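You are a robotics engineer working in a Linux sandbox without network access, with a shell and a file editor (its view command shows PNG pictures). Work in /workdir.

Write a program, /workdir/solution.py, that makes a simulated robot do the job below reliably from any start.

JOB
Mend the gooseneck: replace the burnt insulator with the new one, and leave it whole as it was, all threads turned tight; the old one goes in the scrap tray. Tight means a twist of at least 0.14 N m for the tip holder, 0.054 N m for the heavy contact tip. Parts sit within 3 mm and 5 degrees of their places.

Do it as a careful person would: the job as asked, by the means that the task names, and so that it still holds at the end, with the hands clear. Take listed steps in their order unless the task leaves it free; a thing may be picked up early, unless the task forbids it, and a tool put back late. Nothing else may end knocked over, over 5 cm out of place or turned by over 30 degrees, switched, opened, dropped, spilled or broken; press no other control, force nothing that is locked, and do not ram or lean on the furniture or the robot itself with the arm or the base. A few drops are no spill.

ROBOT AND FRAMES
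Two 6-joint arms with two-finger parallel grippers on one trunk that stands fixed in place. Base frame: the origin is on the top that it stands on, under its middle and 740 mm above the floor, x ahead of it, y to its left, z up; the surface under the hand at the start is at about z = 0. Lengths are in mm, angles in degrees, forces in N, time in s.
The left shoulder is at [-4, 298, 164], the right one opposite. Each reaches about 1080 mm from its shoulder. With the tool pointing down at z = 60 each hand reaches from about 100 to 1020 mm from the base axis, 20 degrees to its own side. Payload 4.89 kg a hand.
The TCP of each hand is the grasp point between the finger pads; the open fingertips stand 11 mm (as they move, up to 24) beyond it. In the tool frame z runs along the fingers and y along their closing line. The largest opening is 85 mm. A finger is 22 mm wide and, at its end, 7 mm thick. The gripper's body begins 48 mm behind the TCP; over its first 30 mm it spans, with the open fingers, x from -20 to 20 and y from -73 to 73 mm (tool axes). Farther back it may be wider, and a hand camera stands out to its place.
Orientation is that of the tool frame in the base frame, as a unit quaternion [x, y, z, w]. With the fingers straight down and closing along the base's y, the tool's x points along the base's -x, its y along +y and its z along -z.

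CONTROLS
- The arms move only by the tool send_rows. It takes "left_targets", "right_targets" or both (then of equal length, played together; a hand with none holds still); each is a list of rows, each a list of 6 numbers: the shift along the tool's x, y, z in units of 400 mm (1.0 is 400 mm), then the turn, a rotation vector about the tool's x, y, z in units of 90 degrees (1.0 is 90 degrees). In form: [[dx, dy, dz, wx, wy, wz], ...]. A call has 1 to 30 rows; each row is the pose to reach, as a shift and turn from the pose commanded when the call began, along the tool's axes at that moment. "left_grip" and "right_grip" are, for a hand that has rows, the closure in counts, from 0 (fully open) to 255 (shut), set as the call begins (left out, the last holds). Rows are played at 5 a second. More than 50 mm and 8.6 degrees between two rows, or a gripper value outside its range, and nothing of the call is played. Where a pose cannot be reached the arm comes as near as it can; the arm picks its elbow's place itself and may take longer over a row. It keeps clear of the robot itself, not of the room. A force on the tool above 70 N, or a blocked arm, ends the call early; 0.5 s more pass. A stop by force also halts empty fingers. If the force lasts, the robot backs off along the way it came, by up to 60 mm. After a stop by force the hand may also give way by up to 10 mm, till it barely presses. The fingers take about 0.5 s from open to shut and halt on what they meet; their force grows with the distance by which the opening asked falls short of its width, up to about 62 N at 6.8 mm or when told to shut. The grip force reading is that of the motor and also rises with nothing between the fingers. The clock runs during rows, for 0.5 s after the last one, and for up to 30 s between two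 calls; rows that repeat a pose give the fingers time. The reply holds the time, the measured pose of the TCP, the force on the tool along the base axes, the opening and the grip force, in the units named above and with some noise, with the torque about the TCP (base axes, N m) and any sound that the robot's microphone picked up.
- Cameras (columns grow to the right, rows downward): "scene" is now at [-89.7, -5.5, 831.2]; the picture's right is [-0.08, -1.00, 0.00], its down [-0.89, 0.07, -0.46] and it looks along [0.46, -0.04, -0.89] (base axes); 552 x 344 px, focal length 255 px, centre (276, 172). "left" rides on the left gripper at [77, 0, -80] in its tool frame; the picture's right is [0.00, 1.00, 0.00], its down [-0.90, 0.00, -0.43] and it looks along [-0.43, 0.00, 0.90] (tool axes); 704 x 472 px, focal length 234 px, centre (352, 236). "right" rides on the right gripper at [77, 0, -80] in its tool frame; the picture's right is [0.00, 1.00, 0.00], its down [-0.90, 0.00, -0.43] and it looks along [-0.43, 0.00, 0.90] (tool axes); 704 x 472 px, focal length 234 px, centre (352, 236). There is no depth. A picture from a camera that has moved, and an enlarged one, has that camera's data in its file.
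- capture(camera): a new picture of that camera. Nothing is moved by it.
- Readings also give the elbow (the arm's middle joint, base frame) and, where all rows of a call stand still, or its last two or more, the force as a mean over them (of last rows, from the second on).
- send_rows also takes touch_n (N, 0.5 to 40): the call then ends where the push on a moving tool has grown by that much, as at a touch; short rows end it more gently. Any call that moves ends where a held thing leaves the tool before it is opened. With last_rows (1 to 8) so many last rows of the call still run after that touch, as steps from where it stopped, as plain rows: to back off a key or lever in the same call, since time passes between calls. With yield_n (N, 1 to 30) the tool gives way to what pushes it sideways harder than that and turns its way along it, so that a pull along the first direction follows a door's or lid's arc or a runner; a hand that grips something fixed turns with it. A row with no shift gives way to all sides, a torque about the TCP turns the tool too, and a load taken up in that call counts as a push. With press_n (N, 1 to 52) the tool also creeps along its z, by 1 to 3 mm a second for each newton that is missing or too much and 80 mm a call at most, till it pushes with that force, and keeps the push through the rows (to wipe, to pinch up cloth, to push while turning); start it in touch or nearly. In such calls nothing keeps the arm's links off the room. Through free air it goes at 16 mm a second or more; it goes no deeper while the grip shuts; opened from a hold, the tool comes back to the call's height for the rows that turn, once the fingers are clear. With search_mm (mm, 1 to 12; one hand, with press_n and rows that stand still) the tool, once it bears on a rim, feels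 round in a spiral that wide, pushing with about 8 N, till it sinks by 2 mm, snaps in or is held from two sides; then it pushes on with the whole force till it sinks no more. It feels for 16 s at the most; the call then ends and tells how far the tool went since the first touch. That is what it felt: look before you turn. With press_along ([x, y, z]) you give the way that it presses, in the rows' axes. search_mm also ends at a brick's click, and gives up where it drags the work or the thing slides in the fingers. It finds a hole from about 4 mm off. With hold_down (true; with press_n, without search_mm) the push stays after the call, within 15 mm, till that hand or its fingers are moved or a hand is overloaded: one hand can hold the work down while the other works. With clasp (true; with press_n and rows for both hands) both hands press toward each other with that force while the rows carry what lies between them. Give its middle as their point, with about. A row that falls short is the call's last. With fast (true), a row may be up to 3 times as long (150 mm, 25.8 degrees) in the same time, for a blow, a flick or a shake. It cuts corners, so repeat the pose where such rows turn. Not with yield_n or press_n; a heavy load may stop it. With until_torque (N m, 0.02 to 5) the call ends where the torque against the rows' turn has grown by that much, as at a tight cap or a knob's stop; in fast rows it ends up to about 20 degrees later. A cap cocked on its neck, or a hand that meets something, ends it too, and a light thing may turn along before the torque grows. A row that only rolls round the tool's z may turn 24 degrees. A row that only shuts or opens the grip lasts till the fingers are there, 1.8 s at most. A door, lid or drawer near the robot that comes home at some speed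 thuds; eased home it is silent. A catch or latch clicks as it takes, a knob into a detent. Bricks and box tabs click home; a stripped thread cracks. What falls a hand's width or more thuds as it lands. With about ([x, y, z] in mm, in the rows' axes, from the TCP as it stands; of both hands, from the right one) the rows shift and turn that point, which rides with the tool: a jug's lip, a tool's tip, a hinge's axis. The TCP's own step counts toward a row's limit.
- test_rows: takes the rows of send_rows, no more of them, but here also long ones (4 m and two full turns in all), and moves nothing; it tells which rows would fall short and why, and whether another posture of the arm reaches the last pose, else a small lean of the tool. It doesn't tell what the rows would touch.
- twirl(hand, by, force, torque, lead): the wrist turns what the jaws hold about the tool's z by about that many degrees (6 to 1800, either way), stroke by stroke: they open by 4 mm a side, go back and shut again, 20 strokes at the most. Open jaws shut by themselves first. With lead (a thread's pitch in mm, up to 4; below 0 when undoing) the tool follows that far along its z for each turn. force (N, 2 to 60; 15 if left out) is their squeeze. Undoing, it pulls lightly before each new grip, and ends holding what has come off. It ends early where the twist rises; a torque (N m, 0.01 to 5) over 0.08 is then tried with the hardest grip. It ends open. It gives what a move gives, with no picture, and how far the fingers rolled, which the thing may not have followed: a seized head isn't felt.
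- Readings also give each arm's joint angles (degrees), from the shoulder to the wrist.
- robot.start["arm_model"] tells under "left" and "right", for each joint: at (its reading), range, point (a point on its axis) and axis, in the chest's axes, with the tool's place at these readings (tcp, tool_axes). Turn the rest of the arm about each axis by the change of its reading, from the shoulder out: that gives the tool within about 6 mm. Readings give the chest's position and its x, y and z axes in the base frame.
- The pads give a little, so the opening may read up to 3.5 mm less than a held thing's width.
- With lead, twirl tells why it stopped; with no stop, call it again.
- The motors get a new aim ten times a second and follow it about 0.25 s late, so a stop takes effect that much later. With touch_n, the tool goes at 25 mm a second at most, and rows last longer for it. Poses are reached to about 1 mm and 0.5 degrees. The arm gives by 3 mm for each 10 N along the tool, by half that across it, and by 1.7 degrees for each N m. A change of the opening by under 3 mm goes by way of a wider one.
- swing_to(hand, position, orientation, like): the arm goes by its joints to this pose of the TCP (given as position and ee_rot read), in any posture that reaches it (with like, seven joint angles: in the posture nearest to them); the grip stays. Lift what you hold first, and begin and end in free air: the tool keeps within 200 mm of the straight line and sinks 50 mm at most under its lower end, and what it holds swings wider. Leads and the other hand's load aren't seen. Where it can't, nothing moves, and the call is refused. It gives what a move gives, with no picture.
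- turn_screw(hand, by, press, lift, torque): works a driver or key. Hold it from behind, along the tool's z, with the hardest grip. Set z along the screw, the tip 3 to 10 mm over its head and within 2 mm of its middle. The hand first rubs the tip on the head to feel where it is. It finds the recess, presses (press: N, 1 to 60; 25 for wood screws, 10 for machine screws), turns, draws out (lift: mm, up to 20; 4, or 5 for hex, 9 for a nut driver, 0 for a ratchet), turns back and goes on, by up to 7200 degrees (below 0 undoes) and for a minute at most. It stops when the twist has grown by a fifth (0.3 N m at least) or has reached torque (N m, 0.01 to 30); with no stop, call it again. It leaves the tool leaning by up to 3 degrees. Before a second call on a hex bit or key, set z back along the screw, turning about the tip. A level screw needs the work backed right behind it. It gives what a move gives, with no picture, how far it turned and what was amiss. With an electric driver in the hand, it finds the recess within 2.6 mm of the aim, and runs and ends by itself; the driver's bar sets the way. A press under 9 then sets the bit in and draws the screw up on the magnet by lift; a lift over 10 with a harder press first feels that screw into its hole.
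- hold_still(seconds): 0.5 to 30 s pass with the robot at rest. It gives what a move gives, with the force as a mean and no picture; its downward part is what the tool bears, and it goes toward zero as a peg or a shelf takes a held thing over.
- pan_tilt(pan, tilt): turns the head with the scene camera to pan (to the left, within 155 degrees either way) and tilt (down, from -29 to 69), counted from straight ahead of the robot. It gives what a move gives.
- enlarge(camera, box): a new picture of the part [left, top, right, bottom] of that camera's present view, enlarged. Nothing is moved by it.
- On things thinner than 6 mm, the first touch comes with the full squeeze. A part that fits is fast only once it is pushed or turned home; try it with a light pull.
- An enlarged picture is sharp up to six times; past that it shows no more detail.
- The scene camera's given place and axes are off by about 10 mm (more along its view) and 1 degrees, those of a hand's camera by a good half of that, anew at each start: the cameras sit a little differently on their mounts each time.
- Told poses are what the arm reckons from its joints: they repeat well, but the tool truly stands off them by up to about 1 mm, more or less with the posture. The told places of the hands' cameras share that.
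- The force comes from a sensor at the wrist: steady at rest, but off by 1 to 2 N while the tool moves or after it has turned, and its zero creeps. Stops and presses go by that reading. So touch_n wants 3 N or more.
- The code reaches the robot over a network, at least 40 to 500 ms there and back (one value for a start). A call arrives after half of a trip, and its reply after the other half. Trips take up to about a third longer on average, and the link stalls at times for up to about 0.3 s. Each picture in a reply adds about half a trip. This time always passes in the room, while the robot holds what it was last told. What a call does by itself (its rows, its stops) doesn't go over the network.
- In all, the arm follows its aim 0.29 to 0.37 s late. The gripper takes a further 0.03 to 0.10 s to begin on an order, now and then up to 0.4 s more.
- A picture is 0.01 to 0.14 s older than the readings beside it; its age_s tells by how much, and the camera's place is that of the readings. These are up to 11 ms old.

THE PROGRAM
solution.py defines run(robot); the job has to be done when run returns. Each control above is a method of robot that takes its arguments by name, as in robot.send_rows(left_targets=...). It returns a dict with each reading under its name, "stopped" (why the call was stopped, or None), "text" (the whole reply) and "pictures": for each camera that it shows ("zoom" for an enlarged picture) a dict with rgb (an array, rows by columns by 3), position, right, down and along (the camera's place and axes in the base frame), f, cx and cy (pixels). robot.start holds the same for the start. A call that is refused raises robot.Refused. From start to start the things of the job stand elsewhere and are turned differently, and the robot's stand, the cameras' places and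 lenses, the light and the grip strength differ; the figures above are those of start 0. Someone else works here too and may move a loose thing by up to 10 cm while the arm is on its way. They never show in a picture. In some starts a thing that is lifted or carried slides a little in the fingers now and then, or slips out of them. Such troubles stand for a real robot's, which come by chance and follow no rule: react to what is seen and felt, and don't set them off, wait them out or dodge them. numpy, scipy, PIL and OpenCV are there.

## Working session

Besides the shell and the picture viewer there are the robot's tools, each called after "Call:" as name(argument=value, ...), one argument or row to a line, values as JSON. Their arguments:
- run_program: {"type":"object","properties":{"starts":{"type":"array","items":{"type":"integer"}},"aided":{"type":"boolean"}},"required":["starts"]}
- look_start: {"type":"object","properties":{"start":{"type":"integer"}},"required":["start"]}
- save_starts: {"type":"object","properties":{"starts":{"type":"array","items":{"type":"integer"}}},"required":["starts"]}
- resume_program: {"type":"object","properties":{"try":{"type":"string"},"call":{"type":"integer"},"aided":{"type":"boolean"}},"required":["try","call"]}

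Start 0 reads:
time: 0.0
left_position: [471.8, 52.7, 421.3]
left_ee_rot: [0.0, 1.0, 0.0, 0.0]
left_contact_force: [0.0, 0.0, 0.0]
left_moment: [0.0, 0.0, 0.0]
left_gripper_width: 85.0
left_gripper_force: 0.1
left_joint angles: [27.7, 6.9, 0.0, 71.7, 78.6, 90.0, 27.7]
left_elbow: [102.0, 390.1, 586.0]
right_position: [513.0, -436.7, 388.2]
right_ee_rot: [0.0, 1.0, 0.0, 0.0]
right_contact_force: [0.0, 0.0, 0.0]
right_moment: [0.0, 0.0, 0.0]
right_gripper_width: 85.0
right_gripper_force: 0.1
right_joint angles: [-19.3, -7.6, 0.0, 91.0, 83.4, 90.0, -19.3]
right_elbow: [8.9, -395.2, 585.0]
chest position: [-0.1, -0.2, 164.0]
chest axes: [[1.0, 0.0, 0.0], [0.0, 1.0, 0.0], [0.0, 0.0, 1.0]]
head pan, tilt: [-4.4, 62.6]
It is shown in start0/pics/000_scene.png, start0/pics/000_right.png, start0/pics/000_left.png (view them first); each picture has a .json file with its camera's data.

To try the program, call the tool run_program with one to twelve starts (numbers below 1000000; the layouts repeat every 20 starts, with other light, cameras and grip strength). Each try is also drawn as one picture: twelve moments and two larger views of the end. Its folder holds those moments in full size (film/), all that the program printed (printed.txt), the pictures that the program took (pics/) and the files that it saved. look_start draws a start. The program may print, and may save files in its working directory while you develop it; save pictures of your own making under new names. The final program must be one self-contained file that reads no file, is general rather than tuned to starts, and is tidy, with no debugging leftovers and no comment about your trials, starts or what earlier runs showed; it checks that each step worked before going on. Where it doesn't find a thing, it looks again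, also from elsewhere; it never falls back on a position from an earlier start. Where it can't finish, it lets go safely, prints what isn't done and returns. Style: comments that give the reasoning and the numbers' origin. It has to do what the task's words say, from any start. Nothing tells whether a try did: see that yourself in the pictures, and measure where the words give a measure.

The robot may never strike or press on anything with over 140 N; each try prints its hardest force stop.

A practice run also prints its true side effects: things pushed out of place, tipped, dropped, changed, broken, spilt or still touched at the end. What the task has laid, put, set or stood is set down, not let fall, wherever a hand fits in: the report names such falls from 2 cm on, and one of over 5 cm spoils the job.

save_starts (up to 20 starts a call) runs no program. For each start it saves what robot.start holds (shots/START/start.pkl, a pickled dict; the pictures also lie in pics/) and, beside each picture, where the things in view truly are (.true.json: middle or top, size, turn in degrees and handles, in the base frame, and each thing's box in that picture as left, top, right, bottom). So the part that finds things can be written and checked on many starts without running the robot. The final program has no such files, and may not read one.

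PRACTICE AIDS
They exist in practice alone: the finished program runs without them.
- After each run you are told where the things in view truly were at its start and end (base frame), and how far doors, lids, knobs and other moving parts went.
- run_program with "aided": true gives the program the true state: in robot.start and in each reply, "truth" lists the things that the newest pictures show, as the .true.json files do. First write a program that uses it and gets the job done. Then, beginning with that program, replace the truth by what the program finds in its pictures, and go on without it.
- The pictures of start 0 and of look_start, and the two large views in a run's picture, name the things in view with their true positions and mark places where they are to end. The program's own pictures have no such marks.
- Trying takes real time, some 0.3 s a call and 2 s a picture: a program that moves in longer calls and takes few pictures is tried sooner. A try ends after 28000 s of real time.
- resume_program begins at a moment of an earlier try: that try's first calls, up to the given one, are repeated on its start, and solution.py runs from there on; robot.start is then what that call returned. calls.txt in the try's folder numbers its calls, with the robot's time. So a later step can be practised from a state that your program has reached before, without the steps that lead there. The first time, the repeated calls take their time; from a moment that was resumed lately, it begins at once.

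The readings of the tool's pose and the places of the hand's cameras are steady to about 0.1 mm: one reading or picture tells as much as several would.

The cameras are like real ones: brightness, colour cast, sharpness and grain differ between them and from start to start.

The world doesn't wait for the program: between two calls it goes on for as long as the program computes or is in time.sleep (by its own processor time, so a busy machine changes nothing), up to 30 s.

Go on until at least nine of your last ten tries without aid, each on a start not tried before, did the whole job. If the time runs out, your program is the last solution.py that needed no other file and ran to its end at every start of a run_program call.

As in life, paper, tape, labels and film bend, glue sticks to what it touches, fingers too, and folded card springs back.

```bash
cd /workdir; ls -laR . | head -50; cat start0/pics/*.json; nproc; free -g; python3 -V
```

```text
.:
total 16
drwxr-xr-x  4 agent agent 4096 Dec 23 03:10 .
drwxr-xr-x 22 root  root  4096 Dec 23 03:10 ..
drwxr-xr-x  2 agent agent 4096 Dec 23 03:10 pics
drwxr-xr-x  3 agent agent 4096 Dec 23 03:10 start0

./pics:
total 8
drwxr-xr-x 2 agent agent 4096 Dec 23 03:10 .
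drwxr-xr-x 4 agent agent 4096 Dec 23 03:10 ..

./start0:
total 12
drwxr-xr-x 3 agent agent 4096 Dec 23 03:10 .
drwxr-xr-x 4 agent agent 4096 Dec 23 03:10 ..
drwxr-xr-x 2 agent agent 4096 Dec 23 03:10 pics

./start0/pics:
total 1172
drwxr-xr-x 2 agent agent   4096 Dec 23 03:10 .
drwxr-xr-x 3 agent agent   4096 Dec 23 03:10 ..
-rw-r--r-- 1 agent agent    193 Jan  1  1970 000_left.json
-rw-r--r-- 1 agent agent 428795 Jan  1  1970 000_left.png
-rw-r--r-- 1 agent agent    195 Jan  1  1970 000_right.json
-rw-r--r-- 1 agent agent 442216 Jan  1  1970 000_right.png
-rw-r--r-- 1 agent agent    192 Jan  1  1970 000_scene.json
-rw-r--r-- 1 agent agent 306592 Jan  1  1970 000_scene.png
{"position": [394.6, 52.8, 500.7], "right": [-0.0004, 1.0, -0.0008], "down": [0.9028, 0.0006, 0.4302], "along": [0.4302, -0.0005, -0.9028], "f": 233.5, "cx": 352.0, "cy": 236.0, "age_s": 0.039}{"position": [435.3, -437.0, 467.6], "right": [-0.0006, 1.0, -0.0004], "down": [0.9028, 0.0006, 0.4299], "along": [0.4299, -0.0002, -0.9028], "f": 233.5, "cx": 352.0, "cy": 236.0, "age_s": 0.036}{"position": [-89.7, -5.5, 831.2], "right": [-0.077, -0.997, 0.0], "down": [-0.8855, 0.0684, -0.4597], "along": [0.4583, -0.0354, -0.8881], "f": 255.1, "cx": 276.0, "cy": 172.0, "age_s": 0.05}2
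               total        used        free      shared  buff/cache   available
Mem:               3           0           3           0           0           3
Swap:              0           0           0
Python 3.13.15
```

View /workdir/start0/pics/000_scene.png

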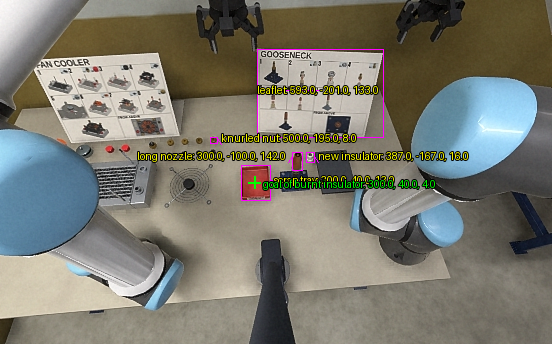

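View /workdir/start0/pics/000_right.png

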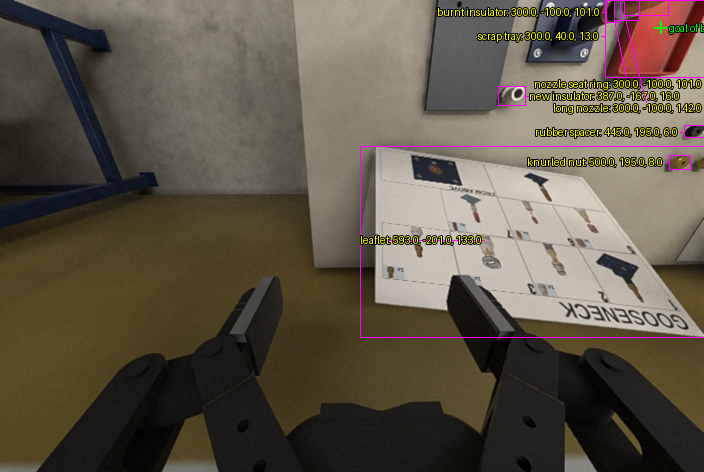

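View /workdir/start0/pics/000_left.png

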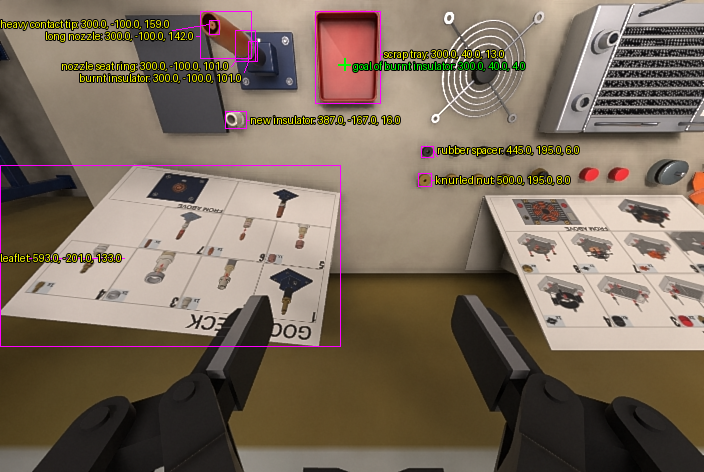

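Call:
save_starts(
  starts=[0,1,2,3,4,5,6,7,8,9,10,11,12,13,14,15,16,17,18,19],
)

```text
shots/0: start.pkl, pics/000_scene.true.json, pics/000_right.true.json, pics/000_left.true.json
shots/1: start.pkl, pics/000_scene.true.json, pics/000_right.true.json, pics/000_left.true.json
shots/2: start.pkl, pics/000_scene.true.json, pics/000_right.true.json, pics/000_left.true.json
shots/3: start.pkl, pics/000_scene.true.json, pics/000_right.true.json, pics/000_left.true.json
shots/4: start.pkl, pics/000_scene.true.json, pics/000_right.true.json, pics/000_left.true.json
shots/5: start.pkl, pics/000_scene.true.json, pics/000_right.true.json, pics/000_left.true.json
shots/6: start.pkl, pics/000_scene.true.json, pics/000_right.true.json, pics/000_left.true.json
shots/7: start.pkl, pics/000_scene.true.json, pics/000_right.true.json, pics/000_left.true.json
shots/8: start.pkl, pics/000_scene.true.json, pics/000_right.true.json, pics/000_left.true.json
shots/9: start.pkl, pics/000_scene.true.json, pics/000_right.true.json, pics/000_left.true.json
shots/10: start.pkl, pics/000_scene.true.json, pics/000_right.true.json, pics/000_left.true.json
shots/11: start.pkl, pics/000_scene.true.json, pics/000_right.true.json, pics/000_left.true.json
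shots/12: start.pkl, pics/000_scene.true.json, pics/000_right.true.json, pics/000_left.true.json
shots/13: start.pkl, pics/000_scene.true.json, pics/000_right.true.json, pics/000_left.true.json
shots/14: start.pkl, pics/000_scene.true.json, pics/000_right.true.json, pics/000_left.true.json
shots/15: start.pkl, pics/000_scene.true.json, pics/000_right.true.json, pics/000_left.true.json
shots/16: start.pkl, pics/000_scene.true.json, pics/000_right.true.json, pics/000_left.true.json
shots/17: start.pkl, pics/000_scene.true.json, pics/000_right.true.json, pics/000_left.true.json
shots/18: start.pkl, pics/000_scene.true.json, pics/000_right.true.json, pics/000_left.true.json
shots/19: start.pkl, pics/000_scene.true.json, pics/000_right.true.json, pics/000_left.true.json
```

```bash
cd /workdir; cat shots/0/pics/000_left.true.json; echo; cat shots/0/pics/000_scene.true.json; echo; python3 -c "
import pickle
d=pickle.load(open('shots/0/start.pkl','rb'))
for k,v in d.items():
    if k!='pictures': print(k,v)
print(d['pictures'].keys(), d['pictures']['left'].keys())
"
```

```text
{"time_s": 0.0, "things": [{"name": "new insulator", "centre": [387.0, -167.0, 16.0], "size": [28.0, 28.0, 32.0], "yaw": -149.0, "tilt": 0, "foot_top_z": [0.0, 32.0], "box": [225, 111, 246, 128]}, {"name": "nozzle seat ring", "centre": [300.0, -100.0, 101.0], "size": [31.0, 31.0, 10.0], "yaw": -90.0, "tilt": 0, "foot_top_z": [96.0, 106.0], "box": [235, 30, 255, 61]}, {"name": "heavy contact tip", "centre": [300.0, -100.0, 159.0], "size": [11.0, 13.0, 31.0], "yaw": -90.0, "tilt": 0, "foot_top_z": [144.0, 175.0], "box": [209, 20, 219, 34]}, {"name": "long nozzle", "centre": [300.0, -100.0, 142.0], "size": [28.0, 28.0, 72.0], "yaw": -90.0, "tilt": 0, "foot_top_z": [106.0, 178.0], "box": [200, 11, 251, 58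]}, {"name": "burnt insulator", "centre": [300.0, -100.0, 101.0], "size": [28.0, 28.0, 32.0], "yaw": -90.0, "tilt": 0, "foot_top_z": [85.0, 117.0], "box": [248, 41, 257, 61]}, {"name": "neck scrap", "top": [300.0, 40.0, 4.0], "size": [94.0, 114.0], "yaw": -90.0}, {"name": "leaflet", "centre": [593.0, -201.0, 133.0], "size": [420.0, 193.0, 265.0], "yaw": -98.0, "tilt": 0, "foot_top_z": [0.0, 265.0], "box": [0, 165, 340, 346]}, {"name": "knurled nut", "centre": [500.0, 195.0, 8.0], "size": [24.0, 24.0, 16.0], "yaw": -90.0, "tilt": 0, "foot_top_z": [0.0, 16.0], "box": [418, 173, 431, 186]}, {"name": "rubber spacer", "centre": [445.0, 195.0, 6.0], "size": [20.0, 20.0, 12.0], "yaw": -90.0, "tilt": 0, "foot_top_z": [0.0, 12.0], "box": [421, 146, 433, 157]}, {"name": "scrap tray", "centre": [300.0, 40.0, 13.0], "size": [100.0, 120.0, 25.0], "yaw": -90.0, "tilt": 0, "foot_top_z": [0.0, 25.0], "box": [315, 11, 380, 103]}]}
{"time_s": 0.0, "things": [{"name": "new insulator", "centre": [387.0, -167.0, 16.0], "size": [28.0, 28.0, 32.0], "yaw": -149.0, "tilt": 0, "foot_top_z": [0.0, 32.0], "box": [306, 152, 314, 162]}, {"name": "nozzle seat ring", "centre": [300.0, -100.0, 101.0], "size": [31.0, 31.0, 10.0], "yaw": -90.0, "tilt": 0, "foot_top_z": [96.0, 106.0]}, {"name": "heavy contact tip", "centre": [300.0, -100.0, 159.0], "size": [11.0, 13.0, 31.0], "yaw": -90.0, "tilt": 0, "foot_top_z": [144.0, 175.0]}, {"name": "long nozzle", "centre": [300.0, -100.0, 142.0], "size": [28.0, 28.0, 72.0], "yaw": -90.0, "tilt": 0, "foot_top_z": [106.0, 178.0], "box": [292, 152, 302, 170]}, {"name": "burnt insulator", "centre": [300.0, -100.0, 101.0], "size": [28.0, 28.0, 32.0], "yaw": -90.0, "tilt": 0, "foot_top_z": [85.0, 117.0]}, {"name": "neck scrap", "top": [300.0, 40.0, 4.0], "size": [94.0, 114.0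], "yaw": -90.0}, {"name": "leaflet", "centre": [593.0, -201.0, 133.0], "size": [420.0, 193.0, 265.0], "yaw": -98.0, "tilt": 0, "foot_top_z": [0.0, 265.0], "box": [257, 49, 383, 137]}, {"name": "knurled nut", "centre": [500.0, 195.0, 8.0], "size": [24.0, 24.0, 16.0], "yaw": -90.0, "tilt": 0, "foot_top_z": [0.0, 16.0], "box": [210, 137, 217, 143]}, {"name": "rubber spacer", "centre": [445.0, 195.0, 6.0], "size": [20.0, 20.0, 12.0], "yaw": -90.0, "tilt": 0, "foot_top_z": [0.0, 12.0]}, {"name": "scrap tray", "centre": [300.0, 40.0, 13.0], "size": [100.0, 120.0, 25.0], "yaw": -90.0, "tilt": 0, "foot_top_z": [0.0, 25.0], "box": [241, 165, 270, 200]}]}
stopped None
text time: 0.0
left_position: [471.8, 52.7, 421.3]
left_ee_rot: [0.0, 1.0, 0.0, 0.0]
left_contact_force: [0.0, 0.0, 0.0]
left_moment: [0.0, 0.0, 0.0]
left_gripper_width: 85.0
left_gripper_force: 0.1
left_joint angles: [27.7, 6.9, 0.0, 71.7, 78.6, 90.0, 27.7]
left_elbow: [102.0, 390.1, 586.0]
right_position: [513.0, -436.7, 388.2]
right_ee_rot: [0.0, 1.0, 0.0, 0.0]
right_contact_force: [0.0, 0.0, 0.0]
right_moment: [0.0, 0.0, 0.0]
right_gripper_width: 85.0
right_gripper_force: 0.1
right_joint angles: [-19.3, -7.6, 0.0, 91.0, 83.4, 90.0, -19.3]
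right_elbow: [8.9, -395.2, 585.0]
chest position: [-0.1, -0.2, 164.0]
chest axes: [[1.0, 0.0, 0.0], [0.0, 1.0, 0.0], [0.0, 0.0, 1.0]]
head pan, tilt: [-4.4, 62.6]
time 0.0
left_position [471.8, 52.7, 421.3]
left_ee_rot [0.0, 1.0, 0.0, 0.0]
left_contact_force [0.0, 0.0, 0.0]
left_moment [0.0, 0.0, 0.0]
left_gripper_width 85.0
left_gripper_force 0.1
left_joint angles [27.7, 6.9, 0.0, 71.7, 78.6, 90.0, 27.7]
left_elbow [102.0, 390.1, 586.0]
right_position [513.0, -436.7, 388.2]
right_ee_rot [0.0, 1.0, 0.0, 0.0]
right_contact_force [0.0, 0.0, 0.0]
right_moment [0.0, 0.0, 0.0]
right_gripper_width 85.0
right_gripper_force 0.1
right_joint angles [-19.3, -7.6, 0.0, 91.0, 83.4, 90.0, -19.3]
right_elbow [8.9, -395.2, 585.0]
chest position [-0.1, -0.2, 164.0]
chest axes [[1.0, 0.0, 0.0], [0.0, 1.0, 0.0], [0.0, 0.0, 1.0]]
head pan, tilt [-4.4, 62.6]
arm_model {'left': {'at': [27.67, 6.89, 0.0, 71.73, 78.61, 90.0, 27.66], 'range': [[-170.0, 170.0], [-95.0, 112.0], [0.0, 0.0], [2.0, 164.0], [-66.0, 273.0], [-170.0, 170.0], [-175.0, 175.0]], 'point': [[60.0, 420.0, 0.0], [-4.1, 297.8, 0.0], [-4.1, 297.8, 0.0], [101.9, 390.1, 422.0], [442.2, 211.7, 499.3], [383.3, 99.2, 499.3], [471.8, 52.8, 399.3]], 'axis': [[0.0, 0.0, -1.0], [0.4643, 0.8857, 0.0], [0.0, 0.0, 0.0], [0.4643, 0.8857, 0.0], [-0.4643, -0.8857, 0.0], [0.8857, -0.4643, -0.0001], [0.0002, 0.0, 1.0]], 'slides': [False, False, False, False, False, False, False], 'tcp': [471.8, 52.8, 257.2], 'tool_axes': [[-1.0, 0.0001, 0.0002], [0.0001, 1.0, 0.0], [-0.0002, 0.0, -1.0]]}, 'right': {'at': [-19.3, -7.6, 0.0, 91.0, 83.37, 89.99, -19.29], 'range': [[-170.0, 170.0], [-95.0, 112.0], [0.0, 0.0], [2.0, 164.0], [-66.0, 273.0], [-170.0, 170.0], [-175.0, 175.0]], 'point': [[60.0, -420.0, 0.0], [105.6, -289.8, 0.0], [105.6, -289.8, 0.0], [9.3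, -394.8, 421.3], [376.8, -523.5, 466.4], [418.8, -403.6, 466.4], [513.1, -436.7, 366.3]], 'axis': [[0.0, 0.0, 1.0], [0.3305, 0.9438, 0.0], [0.0, 0.0, 0.0], [0.3305, 0.9438, 0.0], [-0.3305, -0.9438, 0.0], [-0.9438, 0.3305, 0.0004], [-0.0003, 0.0003, -1.0]], 'slides': [False, False, False, False, False, False, False], 'tcp': [513.1, -436.6, 224.3], 'tool_axes': [[-1.0, 0.0, 0.0003], [0.0, 1.0, 0.0003], [-0.0003, 0.0003, -1.0]]}}
dict_keys(['scene', 'right', 'left']) dict_keys(['position', 'right', 'down', 'along', 'f', 'cx', 'cy', 'age_s', 'rgb'])
```

```bash
cd /workdir; python3 -c "
from PIL import Image
import numpy as np
for k in range(2):
    im=Image.new('RGB',(552*3,344*4))
    for i in range(10):
        im.paste(Image.open(f'shots/{k*10+i}/pics/000_scene.png'),((i%3)*552,(i//3)*344))
    im.save(f'pics/m{k}.png')
"
```

```text
(no output)
```

View /workdir/pics/m0.png

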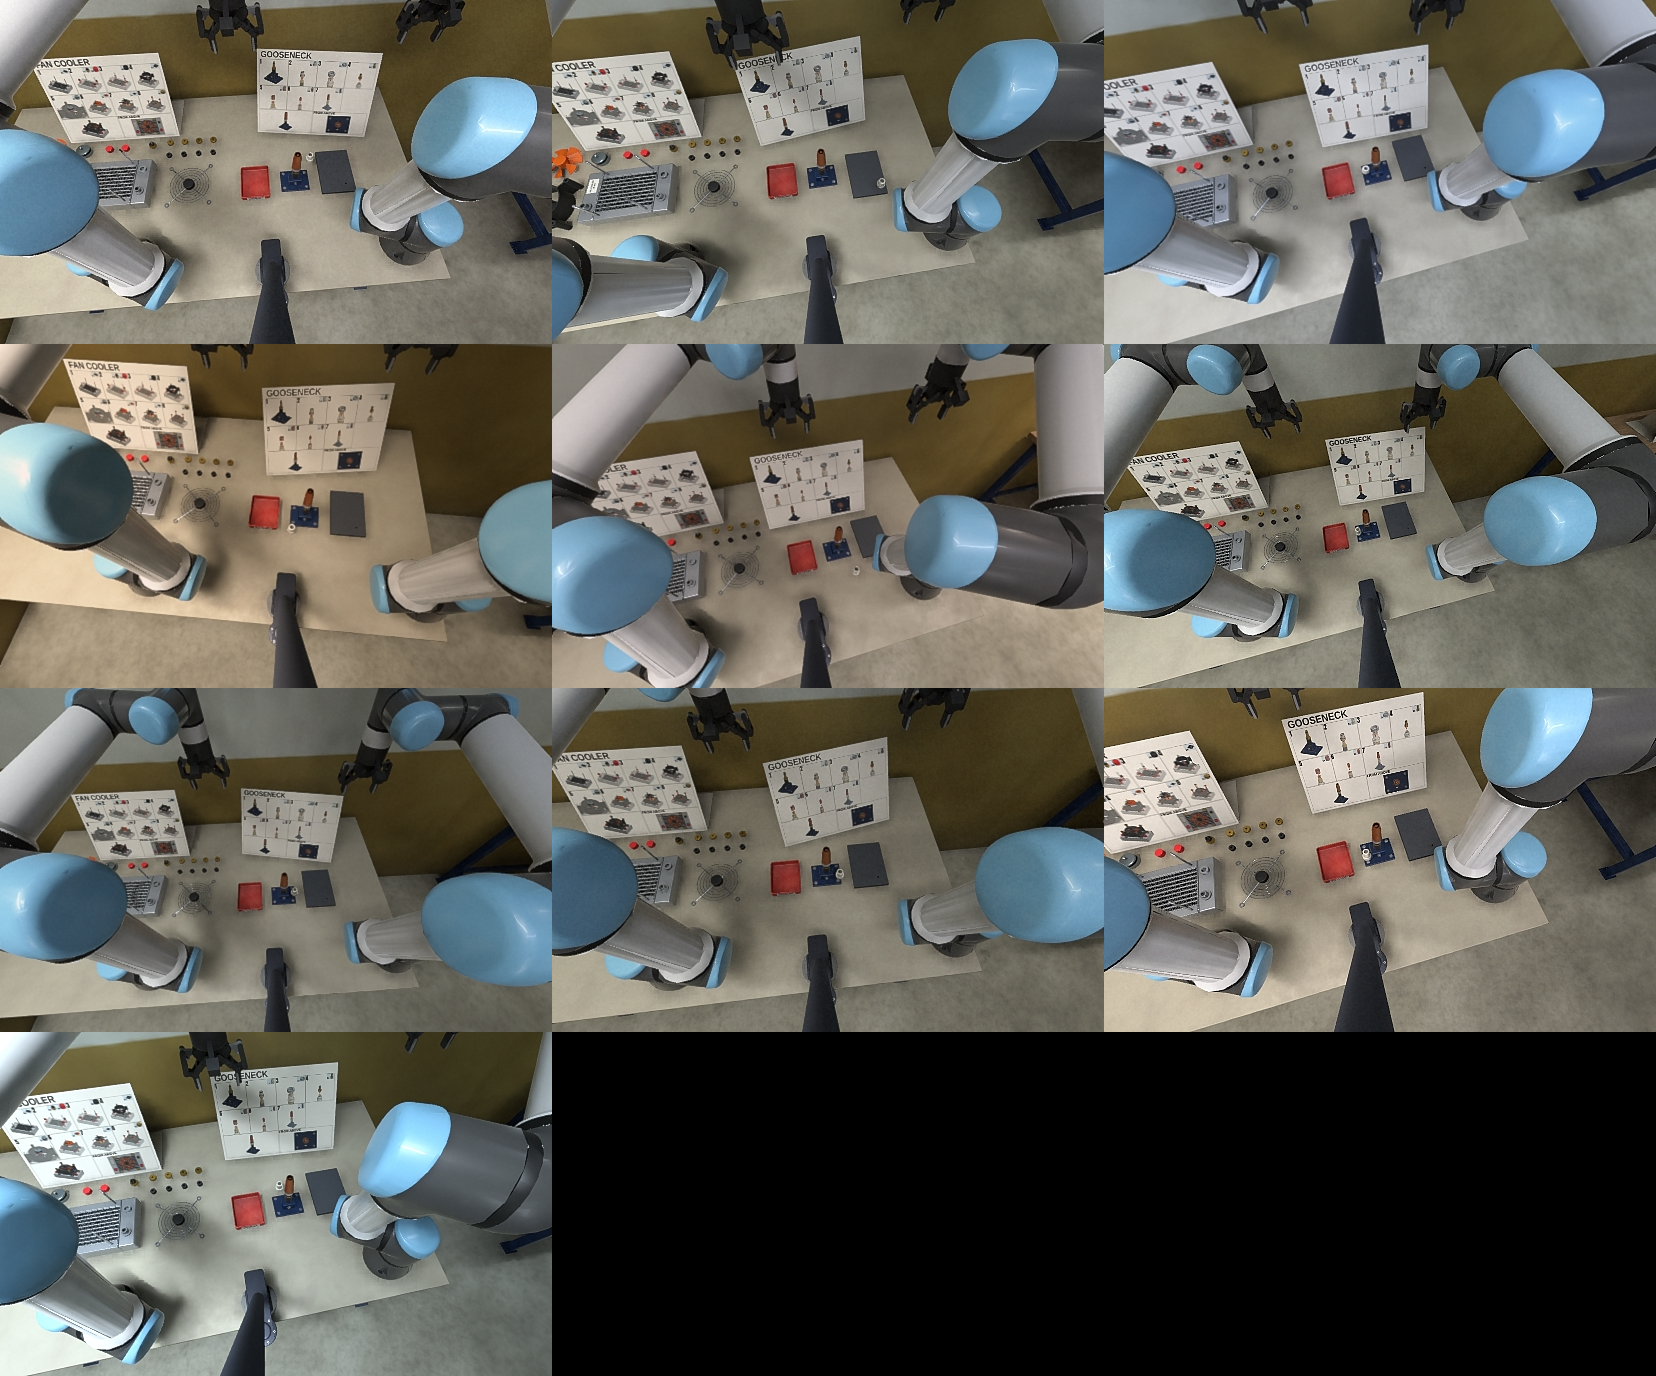

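View /workdir/pics/m1.png

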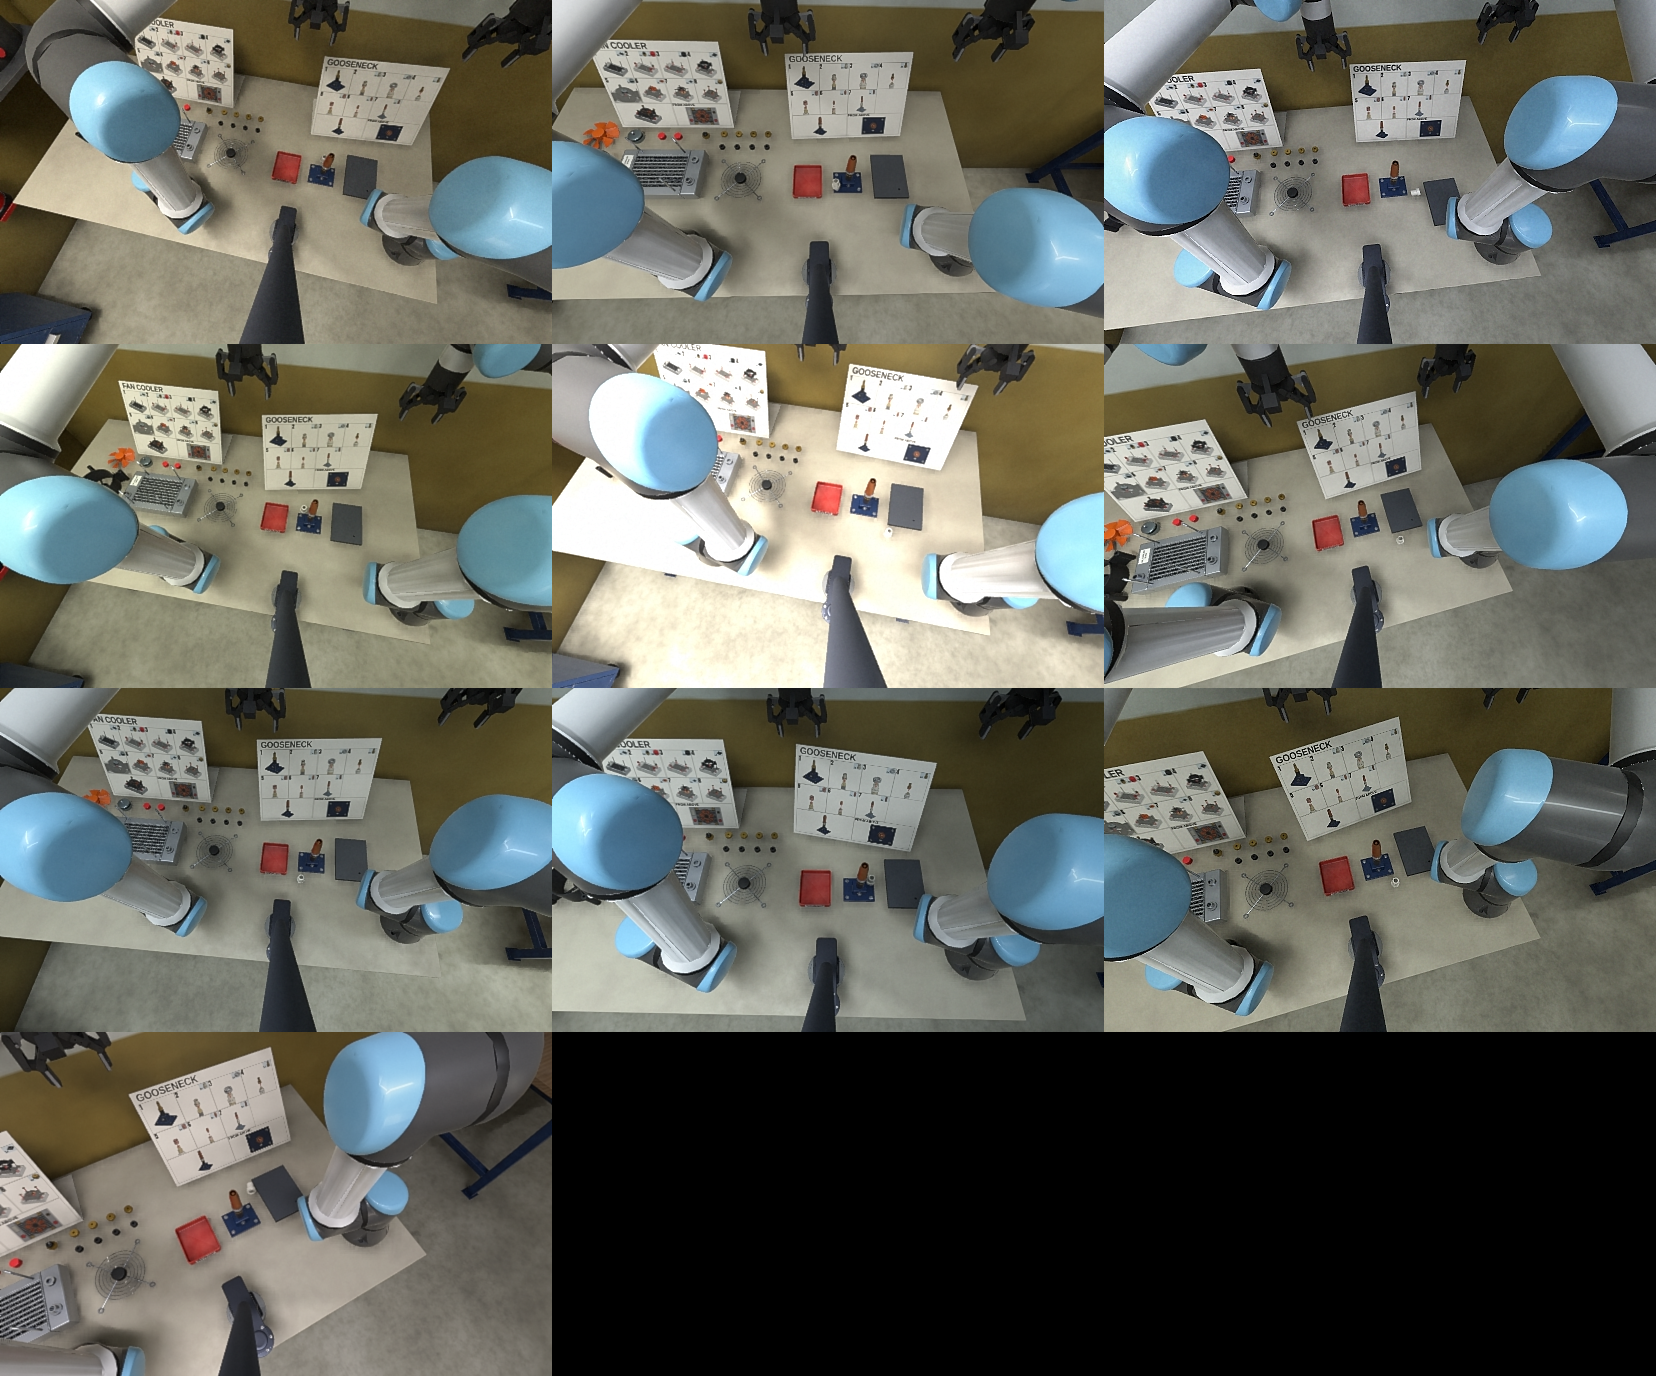

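```bash
cd /workdir; python3 -c "
import json,pickle
for s in range(20):
    T={}
    for c in ['scene','left','right']:
        for t in json.load(open(f'shots/{s}/pics/000_{c}.true.json'))['things']:
            T[t['name']]=t
    d=pickle.load(open(f'shots/{s}/start.pkl','rb'))
    print(s,d['left_position'],d['right_position'],d['chest position'],d['head pan, tilt'])
    for n,t in T.items():
        if n in('neck scrap',): continue
        if any(w in n for w in ['insul','nozzle','tip','tray','leaflet']): print('   ',n,t.get('centre'),t['size'],t['yaw'],t.get('tilt'),end=';')
    print([n for n in T if not any(w in n for w in ['insul','nozzle','tip','tray','leaflet','scrap'])])
"
```

```text
0 [471.8, 52.7, 421.3] [513.0, -436.7, 388.2] [-0.1, -0.2, 164.0] [-4.4, 62.6]
    new insulator [387.0, -167.0, 16.0] [28.0, 28.0, 32.0] -149.0 0;    nozzle seat ring [300.0, -100.0, 101.0] [31.0, 31.0, 10.0] -90.0 0;    heavy contact tip [300.0, -100.0, 159.0] [11.0, 13.0, 31.0] -90.0 0;    long nozzle [300.0, -100.0, 142.0] [28.0, 28.0, 72.0] -90.0 0;    burnt insulator [300.0, -100.0, 101.0] [28.0, 28.0, 32.0] -90.0 0;    leaflet [593.0, -201.0, 133.0] [420.0, 193.0, 265.0] -98.0 0;    scrap tray [300.0, 40.0, 13.0] [100.0, 120.0, 25.0] -90.0 0;['knurled nut', 'rubber spacer']
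1 [381.5, 71.0, 446.3] [587.6, -388.9, 364.2] [-0.1, 0.0, 163.8] [-9.4, 63.4]
    new insulator [234.0, -246.0, 29.0] [28.0, 28.0, 32.0] 125.0 0;    nozzle seat ring [300.0, -50.0, 101.0] [31.0, 31.0, 10.0] -90.0 0;    heavy contact tip [300.0, -50.0, 159.0] [11.0, 13.0, 31.0] -90.0 0;    long nozzle [300.0, -50.0, 142.0] [28.0, 28.0, 72.0] -90.0 0;    leaflet [584.0, -34.0, 133.0] [420.0, 193.0, 265.0] -82.0 0;    scrap tray [300.0, 90.0, 13.0] [100.0, 120.0, 25.0] -90.0 0;[]
2 [471.8, 54.8, 451.4] [495.5, -334.5, 358.3] [-0.0, 0.1, 163.9] [-15.6, 65.7]
    new insulator [262.0, -64.0, 26.0] [28.0, 28.0, 32.0] -1.0 13;    nozzle seat ring [250.0, -100.0, 101.0] [31.0, 31.0, 10.0] -90.0 0;    long nozzle [250.0, -100.0, 142.0] [28.0, 28.0, 72.0] -90.0 0;    burnt insulator [250.0, -100.0, 101.0] [28.0, 28.0, 32.0] -90.0 0;    leaflet [493.0, -140.0, 133.0] [420.0, 193.0, 265.0] -92.0 0;['parts board']
3 [524.5, 199.2, 395.3] [504.9, -242.7, 427.4] [-0.1, -0.0, 163.9] [5.5, 63.7]
    new insulator [244.0, -8.0, 16.0] [28.0, 28.0, 32.0] 122.0 0;    nozzle seat ring [300.0, -50.0, 101.0] [31.0, 31.0, 10.0] -90.0 0;    long nozzle [300.0, -50.0, 142.0] [28.0, 28.0, 72.0] -90.0 0;    burnt insulator [300.0, -50.0, 101.0] [28.0, 28.0, 32.0] -90.0 0;    leaflet [583.0, -94.0, 133.0] [420.0, 193.0, 265.0] -82.0 0;['knurled nut', 'rubber spacer']
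4 [472.2, -53.3, 410.8] [411.0, -445.0, 435.2] [0.1, 0.0, 163.8] [-13.8, 58.6]
    new insulator [147.0, -195.0, 16.0] [28.0, 28.0, 32.0] -27.0 0;    nozzle seat ring [250.0, -150.0, 101.0] [31.0, 31.0, 10.0] -90.0 0;    heavy contact tip [250.0, -150.0, 159.0] [11.0, 13.0, 31.0] -90.0 0;    long nozzle [250.0, -150.0, 142.0] [28.0, 28.0, 72.0] -90.0 0;    burnt insulator [250.0, -150.0, 101.0] [28.0, 28.0, 32.0] -90.0 0;    leaflet [502.0, -114.0, 133.0] [420.0, 193.0, 265.0] -90.0 0;['knurled nut']
5 [536.5, 163.7, 382.5] [479.5, -291.4, 364.8] [0.0, -0.1, 164.3] [-12.8, 59.5]
    new insulator [303.0, -9.0, 24.0] [28.0, 28.0, 32.0] -96.0 0;    nozzle seat ring [300.0, -50.0, 101.0] [31.0, 31.0, 10.0] -90.0 0;    heavy contact tip [300.0, -50.0, 159.0] [11.0, 13.0, 31.0] -90.0 0;    long nozzle [300.0, -50.0, 142.0] [28.0, 28.0, 72.0] -90.0 0;    burnt insulator [300.0, -50.0, 101.0] [28.0, 28.0, 32.0] -90.0 0;    leaflet [552.0, -163.0, 133.0] [420.0, 193.0, 265.0] -92.0 0;['knurled nut', 'rubber spacer', 'parts board']
6 [530.8, 182.4, 393.2] [476.8, -295.7, 390.6] [0.1, 0.0, 164.0] [-3.9, 56.6]
    new insulator [306.0, -97.0, 24.0] [28.0, 28.0, 32.0] 145.0 0;    nozzle seat ring [300.0, -50.0, 101.0] [31.0, 31.0, 10.0] -90.0 0;    heavy contact tip [300.0, -50.0, 159.0] [11.0, 13.0, 31.0] -90.0 0;    long nozzle [300.0, -50.0, 142.0] [28.0, 28.0, 72.0] -90.0 0;    burnt insulator [300.0, -50.0, 101.0] [28.0, 28.0, 32.0] -90.0 0;    leaflet [584.0, -94.0, 133.0] [420.0, 193.0, 265.0] -101.0 0;['knurled nut', 'rubber spacer', 'parts board']
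7 [529.4, 186.6, 366.2] [469.9, -305.6, 442.9] [0.0, -0.1, 164.1] [-6.0, 61.5]
    new insulator [291.0, -97.0, 24.0] [28.0, 28.0, 32.0] -74.0 0;    nozzle seat ring [300.0, -50.0, 101.0] [31.0, 31.0, 10.0] -90.0 0;    heavy contact tip [300.0, -50.0, 159.0] [11.0, 13.0, 31.0] -90.0 0;    long nozzle [300.0, -50.0, 142.0] [28.0, 28.0, 72.0] -90.0 0;    burnt insulator [300.0, -50.0, 101.0] [28.0, 28.0, 32.0] -90.0 0;    leaflet [567.0, -98.0, 133.0] [420.0, 193.0, 265.0] -78.0 0;    scrap tray [300.0, 90.0, 13.0] [100.0, 120.0, 25.0] -90.0 0;['knurled nut', 'rubber spacer']
8 [470.5, 62.6, 402.4] [571.0, -363.1, 391.2] [-0.0, 0.2, 164.0] [-16.5, 67.3]
    new insulator [242.0, -62.0, 26.0] [28.0, 28.0, 32.0] -97.0 11;    nozzle seat ring [250.0, -100.0, 101.0] [31.0, 31.0, 10.0] -90.0 0;    long nozzle [250.0, -100.0, 142.0] [28.0, 28.0, 72.0] -90.0 0;    burnt insulator [250.0, -100.0, 101.0] [28.0, 28.0, 32.0] -90.0 0;    leaflet [546.0, -131.0, 133.0] [420.0, 193.0, 265.0] -91.0 0;['knurled nut', 'rubber spacer']
9 [474.7, -0.2, 388.5] [447.5, -511.6, 436.3] [-0.1, -0.1, 164.1] [-11.0, 62.3]
    new insulator [373.0, -135.0, 16.0] [28.0, 28.0, 32.0] -157.0 0;    nozzle seat ring [300.0, -150.0, 101.0] [31.0, 31.0, 10.0] -90.0 0;    heavy contact tip [300.0, -150.0, 159.0] [11.0, 13.0, 31.0] -90.0 0;    long nozzle [300.0, -150.0, 142.0] [28.0, 28.0, 72.0] -90.0 0;    burnt insulator [300.0, -150.0, 101.0] [28.0, 28.0, 32.0] -90.0 0;    leaflet [613.0, -173.0, 133.0] [420.0, 193.0, 265.0] -94.0 0;    scrap tray [300.0, -10.0, 13.0] [100.0, 120.0, 25.0] -90.0 0;['knurled nut', 'rubber spacer']
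10 [474.6, 26.7, 404.3] [458.0, -396.1, 429.9] [-0.0, 0.1, 163.9] [12.3, 68.0]
    new insulator [318.0, -98.0, 16.0] [28.0, 28.0, 32.0] 41.0 0;    nozzle seat ring [250.0, -100.0, 101.0] [31.0, 31.0, 10.0] -90.0 0;    long nozzle [250.0, -100.0, 142.0] [28.0, 28.0, 72.0] -90.0 0;    burnt insulator [250.0, -100.0, 101.0] [28.0, 28.0, 32.0] -90.0 0;    leaflet [540.0, -229.0, 133.0] [420.0, 193.0, 265.0] -85.0 0;['knurled nut', 'rubber spacer']
11 [467.5, 82.5, 409.1] [426.3, -365.0, 435.5] [-0.1, -0.1, 164.0] [-0.9, 62.7]
    new insulator [285.0, -58.0, 27.0] [28.0, 28.0, 32.0] 41.0 14;    nozzle seat ring [300.0, -100.0, 101.0] [31.0, 31.0, 10.0] -90.0 0;    heavy contact tip [300.0, -100.0, 159.0] [11.0, 13.0, 31.0] -90.0 0;    long nozzle [300.0, -100.0, 142.0] [28.0, 28.0, 72.0] -90.0 0;    burnt insulator [300.0, -100.0, 101.0] [28.0, 28.0, 32.0] -90.0 0;    leaflet [588.0, -101.0, 133.0] [420.0, 193.0, 265.0] -88.0 0;    scrap tray [300.0, 40.0, 13.0] [100.0, 120.0, 25.0] -90.0 0;['knurled nut', 'rubber spacer']
12 [555.5, 77.2, 353.2] [553.2, -420.9, 404.6] [0.2, -0.0, 164.0] [-6.5, 61.6]
    new insulator [264.0, -179.0, 13.0] [28.0, 28.0, 32.0] -174.0 100;    long nozzle [300.0, -100.0, 142.0] [28.0, 28.0, 72.0] -90.0 0;    leaflet [607.0, -190.0, 133.0] [420.0, 193.0, 265.0] -93.0 0;    scrap tray [300.0, 40.0, 13.0] [100.0, 120.0, 25.0] -90.0 0;['knurled nut', 'rubber spacer']
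13 [440.6, 176.6, 447.3] [520.8, -304.3, 366.9] [0.0, -0.1, 164.0] [9.4, 63.1]
    new insulator [355.0, -21.0, 16.0] [28.0, 28.0, 32.0] 103.0 0;    nozzle seat ring [300.0, -50.0, 101.0] [31.0, 31.0, 10.0] -90.0 0;    heavy contact tip [300.0, -50.0, 159.0] [11.0, 13.0, 31.0] -90.0 0;    long nozzle [300.0, -50.0, 142.0] [28.0, 28.0, 72.0] -90.0 0;    burnt insulator [300.0, -50.0, 101.0] [28.0, 28.0, 32.0] -90.0 0;    leaflet [562.0, -33.0, 133.0] [420.0, 193.0, 265.0] -80.0 0;['parts board', 'rubber spacer', 'knurled nut']
14 [537.6, 160.1, 370.6] [496.7, -260.9, 378.8] [-0.0, -0.1, 163.8] [10.7, 67.1]
    new insulator [207.0, -143.0, 16.0] [28.0, 28.0, 32.0] -32.0 0;    nozzle seat ring [300.0, -50.0, 101.0] [31.0, 31.0, 10.0] -90.0 0;    long nozzle [300.0, -50.0, 142.0] [28.0, 28.0, 72.0] -90.0 0;    burnt insulator [300.0, -50.0, 101.0] [28.0, 28.0, 32.0] -90.0 0;    leaflet [615.0, -121.0, 133.0] [420.0, 193.0, 265.0] -93.0 0;    scrap tray [300.0, 90.0, 13.0] [100.0, 120.0, 25.0] -90.0 0;['knurled nut', 'rubber spacer', 'parts board']
15 [381.4, 74.9, 420.1] [445.0, -341.4, 365.7] [0.0, -0.0, 164.0] [-14.4, 64.8]
    new insulator [154.0, -161.0, 16.0] [28.0, 28.0, 32.0] -168.0 0;    nozzle seat ring [250.0, -50.0, 101.0] [31.0, 31.0, 10.0] -90.0 0;    heavy contact tip [250.0, -50.0, 159.0] [11.0, 13.0, 31.0] -90.0 0;    long nozzle [250.0, -50.0, 142.0] [28.0, 28.0, 72.0] -90.0 0;    burnt insulator [250.0, -50.0, 101.0] [28.0, 28.0, 32.0] -90.0 0;    leaflet [514.0, -123.0, 133.0] [420.0, 193.0, 265.0] -85.0 0;    scrap tray [250.0, 90.0, 13.0] [100.0, 120.0, 25.0] -90.0 0;['parts board', 'rubber spacer']
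16 [462.7, 106.6, 397.2] [501.6, -414.6, 419.3] [-0.1, -0.2, 164.0] [4.0, 67.8]
    new insulator [178.0, -62.0, 16.0] [28.0, 28.0, 32.0] -34.0 0;    nozzle seat ring [250.0, -100.0, 101.0] [31.0, 31.0, 10.0] -90.0 0;    long nozzle [250.0, -100.0, 142.0] [28.0, 28.0, 72.0] -90.0 0;    burnt insulator [250.0, -100.0, 101.0] [28.0, 28.0, 32.0] -90.0 0;    leaflet [535.0, -86.0, 133.0] [420.0, 193.0, 265.0] -84.0 0;    scrap tray [250.0, 40.0, 13.0] [100.0, 120.0, 25.0] -90.0 0;['knurled nut', 'rubber spacer']
17 [556.3, 80.5, 353.6] [495.7, -413.6, 400.0] [0.1, 0.1, 164.2] [0.8, 61.3]
    new insulator [278.0, -139.0, 24.0] [28.0, 28.0, 32.0] 51.0 0;    long nozzle [250.0, -100.0, 142.0] [28.0, 28.0, 72.0] -90.0 0;    leaflet [526.0, -95.0, 133.0] [420.0, 193.0, 265.0] -100.0 0;['knurled nut', 'rubber spacer']
18 [475.1, 0.2, 438.8] [459.0, -500.2, 390.0] [0.0, -0.1, 164.0] [-15.3, 66.5]
    new insulator [176.0, -144.0, 16.0] [28.0, 28.0, 32.0] 68.0 0;    nozzle seat ring [250.0, -100.0, 101.0] [31.0, 31.0, 10.0] -90.0 0;    long nozzle [250.0, -100.0, 142.0] [28.0, 28.0, 72.0] -90.0 0;    burnt insulator [250.0, -100.0, 101.0] [28.0, 28.0, 32.0] -90.0 0;    leaflet [541.0, -74.0, 133.0] [420.0, 193.0, 265.0] -81.0 0;[]
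19 [470.2, 66.9, 450.0] [519.4, -384.0, 437.5] [-0.0, 0.1, 164.0] [-29.7, 63.5]
    new insulator [331.0, -174.0, 13.0] [28.0, 28.0, 32.0] 70.0 100;    nozzle seat ring [250.0, -100.0, 101.0] [31.0, 31.0, 10.0] -90.0 0;    long nozzle [250.0, -100.0, 142.0] [28.0, 28.0, 72.0] -90.0 0;    burnt insulator [250.0, -100.0, 101.0] [28.0, 28.0, 32.0] -90.0 0;    leaflet [545.0, -181.0, 133.0] [420.0, 193.0, 265.0] -92.0 0;[]
```

```bash
mkdir -p /workdir/dev; cd /workdir; cat > dev/base0.py <<'EOF'
import numpy as np, cv2, pickle
from scipy.spatial.transform import Rotation as Rot, Slerp
DOWN = Rot.from_quat([0,1,0,0])
def yawed(deg): return Rot.from_euler('z',deg,degrees=True)*DOWN
class Arm:
    def __init__(s, robot, side):
        s.r=robot; s.side=side; s.last=robot.start
        s.p=s.pos(); s.R=s.rot()
    def pos(s): return np.array(s.last[s.side+'_position'],float)
    def rot(s): return Rot.from_quat(s.last[s.side+'_ee_rot'])
    def force(s): return np.array(s.last[s.side+'_contact_force'])
    def mom(s): return np.array(s.last[s.side+'_moment'])
    def width(s): return s.last[s.side+'_gripper_width']
    def sync(s): s.p=s.pos(); s.R=s.rot()
    def say(s,tag):
        e=(s.rot()*DOWN.inv()).as_euler('zyx',degrees=True)
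        print(tag,'t',s.last['time'],'p',s.pos(),'ypr',e.round(2),'F',s.force(),'M',s.mom(),'w',s.width(),'gf',s.last[s.side+'_gripper_force'],'stop',s.last['stopped'], {k:v for k,v in s.last.items() if 'sound' in k})
    def rows(s, poses, grip=None, **kw):
        rows=[list(s.R.inv().apply(p-s.p)/400)+list((s.R.inv()*R).as_rotvec(degrees=True)/90) for p,R in poses]
        rows=[[float(v) for v in r] for r in rows]
        a={s.side+'_targets':rows}
        if grip is not None: a[s.side+'_grip']=int(grip)
        s.last=s.r.send_rows(**a,**kw)
        if s.last['stopped'] or 'press_n' in kw or 'yield_n' in kw: s.sync()
        else: s.p,s.R=np.array(poses[-1][0],float),poses[-1][1]
        return s.last
    def move(s,p=None,R=None,step=30,astep=7,grip=None,hold=0,**kw):
        p=s.p if p is None else np.array(p,float); R=s.R if R is None else R
        n=int(max(1,np.ceil(np.linalg.norm(p-s.p)/step),np.ceil(np.degrees((s.R.inv()*R).magnitude())/astep)))
        rv=(s.R.inv()*R).as_rotvec()
        poses=[(s.p+(p-s.p)*k/n, s.R*Rot.from_rotvec(rv*k/n)) for k in range(1,n+1)]+[(p,R)]*hold
        for i in range(0,len(poses),20):
            s.rows(poses[i:i+20],grip,**kw)
            if s.last['stopped']: break
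        return s.last
    def grip(s,c): return s.rows([(s.p,s.R)],c)
def cam_pose(campos, target, up=(0,0,1)):
    """tool pose so that hand camera at campos looks at target; picture down ~ up"""
    a=np.array(target,float)-campos; a/=np.linalg.norm(a)
    d=np.array(up,float); d-=a*(d@a); d/=np.linalg.norm(d)
    r=np.cross(d,a)
    C=np.array([r,d,a]).T
    T=np.array([[0,1,0],[-0.9028,0,-0.43],[-0.43,0,0.9028]]).T
    R=Rot.from_matrix(C@T.T)
    return np.array(campos,float)-R.apply([77,0,-80]),R
def project(pic,P):
    d=np.array(P,float)-pic['position']
    z=d@np.array(pic['along'])
    return np.stack([pic['cx']+pic['f']*(d@np.array(pic['right']))/z, pic['cy']+pic['f']*(d@np.array(pic['down']))/z],-1)
EOF
cat > dev/e1.py <<'EOF'
def run(robot):
    print(robot.start.get('truth'))
    r=robot.enlarge(camera='scene',box=[250,42,390,142]); print(r['text']); print({k:v for k,v in r['pictures']['zoom'].items() if k!='rgb'}, r['pictures']['zoom']['rgb'].shape)
    L=Arm(robot,'left'); A=Arm(robot,'right')
    L.move([400,330,420]); print(L.last['text'], L.last['pictures'].keys())
    p,R=cam_pose([400,-180,330],[580,-200,140])
    print(p,R.as_quat())
    A.move([450,-180,400]); 
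    A.move(p+[-40,0,40],R); A.say('look')
    pic=robot.capture(camera='right')['pictures']['right']
    c=project(pic,[570,-198,135])
    print(c)
    for dx in(-1,1):
        for dy in (-1,1):
            x,y=c[0]+dx*95,c[1]+dy*70
            robot.enlarge(camera='right',box=[int(x-110),int(y-80),int(x+110),int(y+80)])
    robot.enlarge(camera='right',box=[int(c[0]-200),int(c[1]-150),int(c[0]+200),int(c[1]+150)])
    A.move([300,-200,330],DOWN)
    A.move([250,-100,215],DOWN)
    pic=robot.capture(camera='right')['pictures']['right']
    c=project(pic,[300,-100,120])
    robot.enlarge(camera='right',box=[int(c[0]-60),int(c[1]-60),int(c[0]+60),int(c[1]+70)])
    A.move([200,-100,215],DOWN)
    A.move([200,-100,120],DOWN)
    pic=robot.capture(camera='right')['pictures']['right']
EOF
cat dev/base0.py dev/e1.py > solution.py
```

```text
(no output)
```

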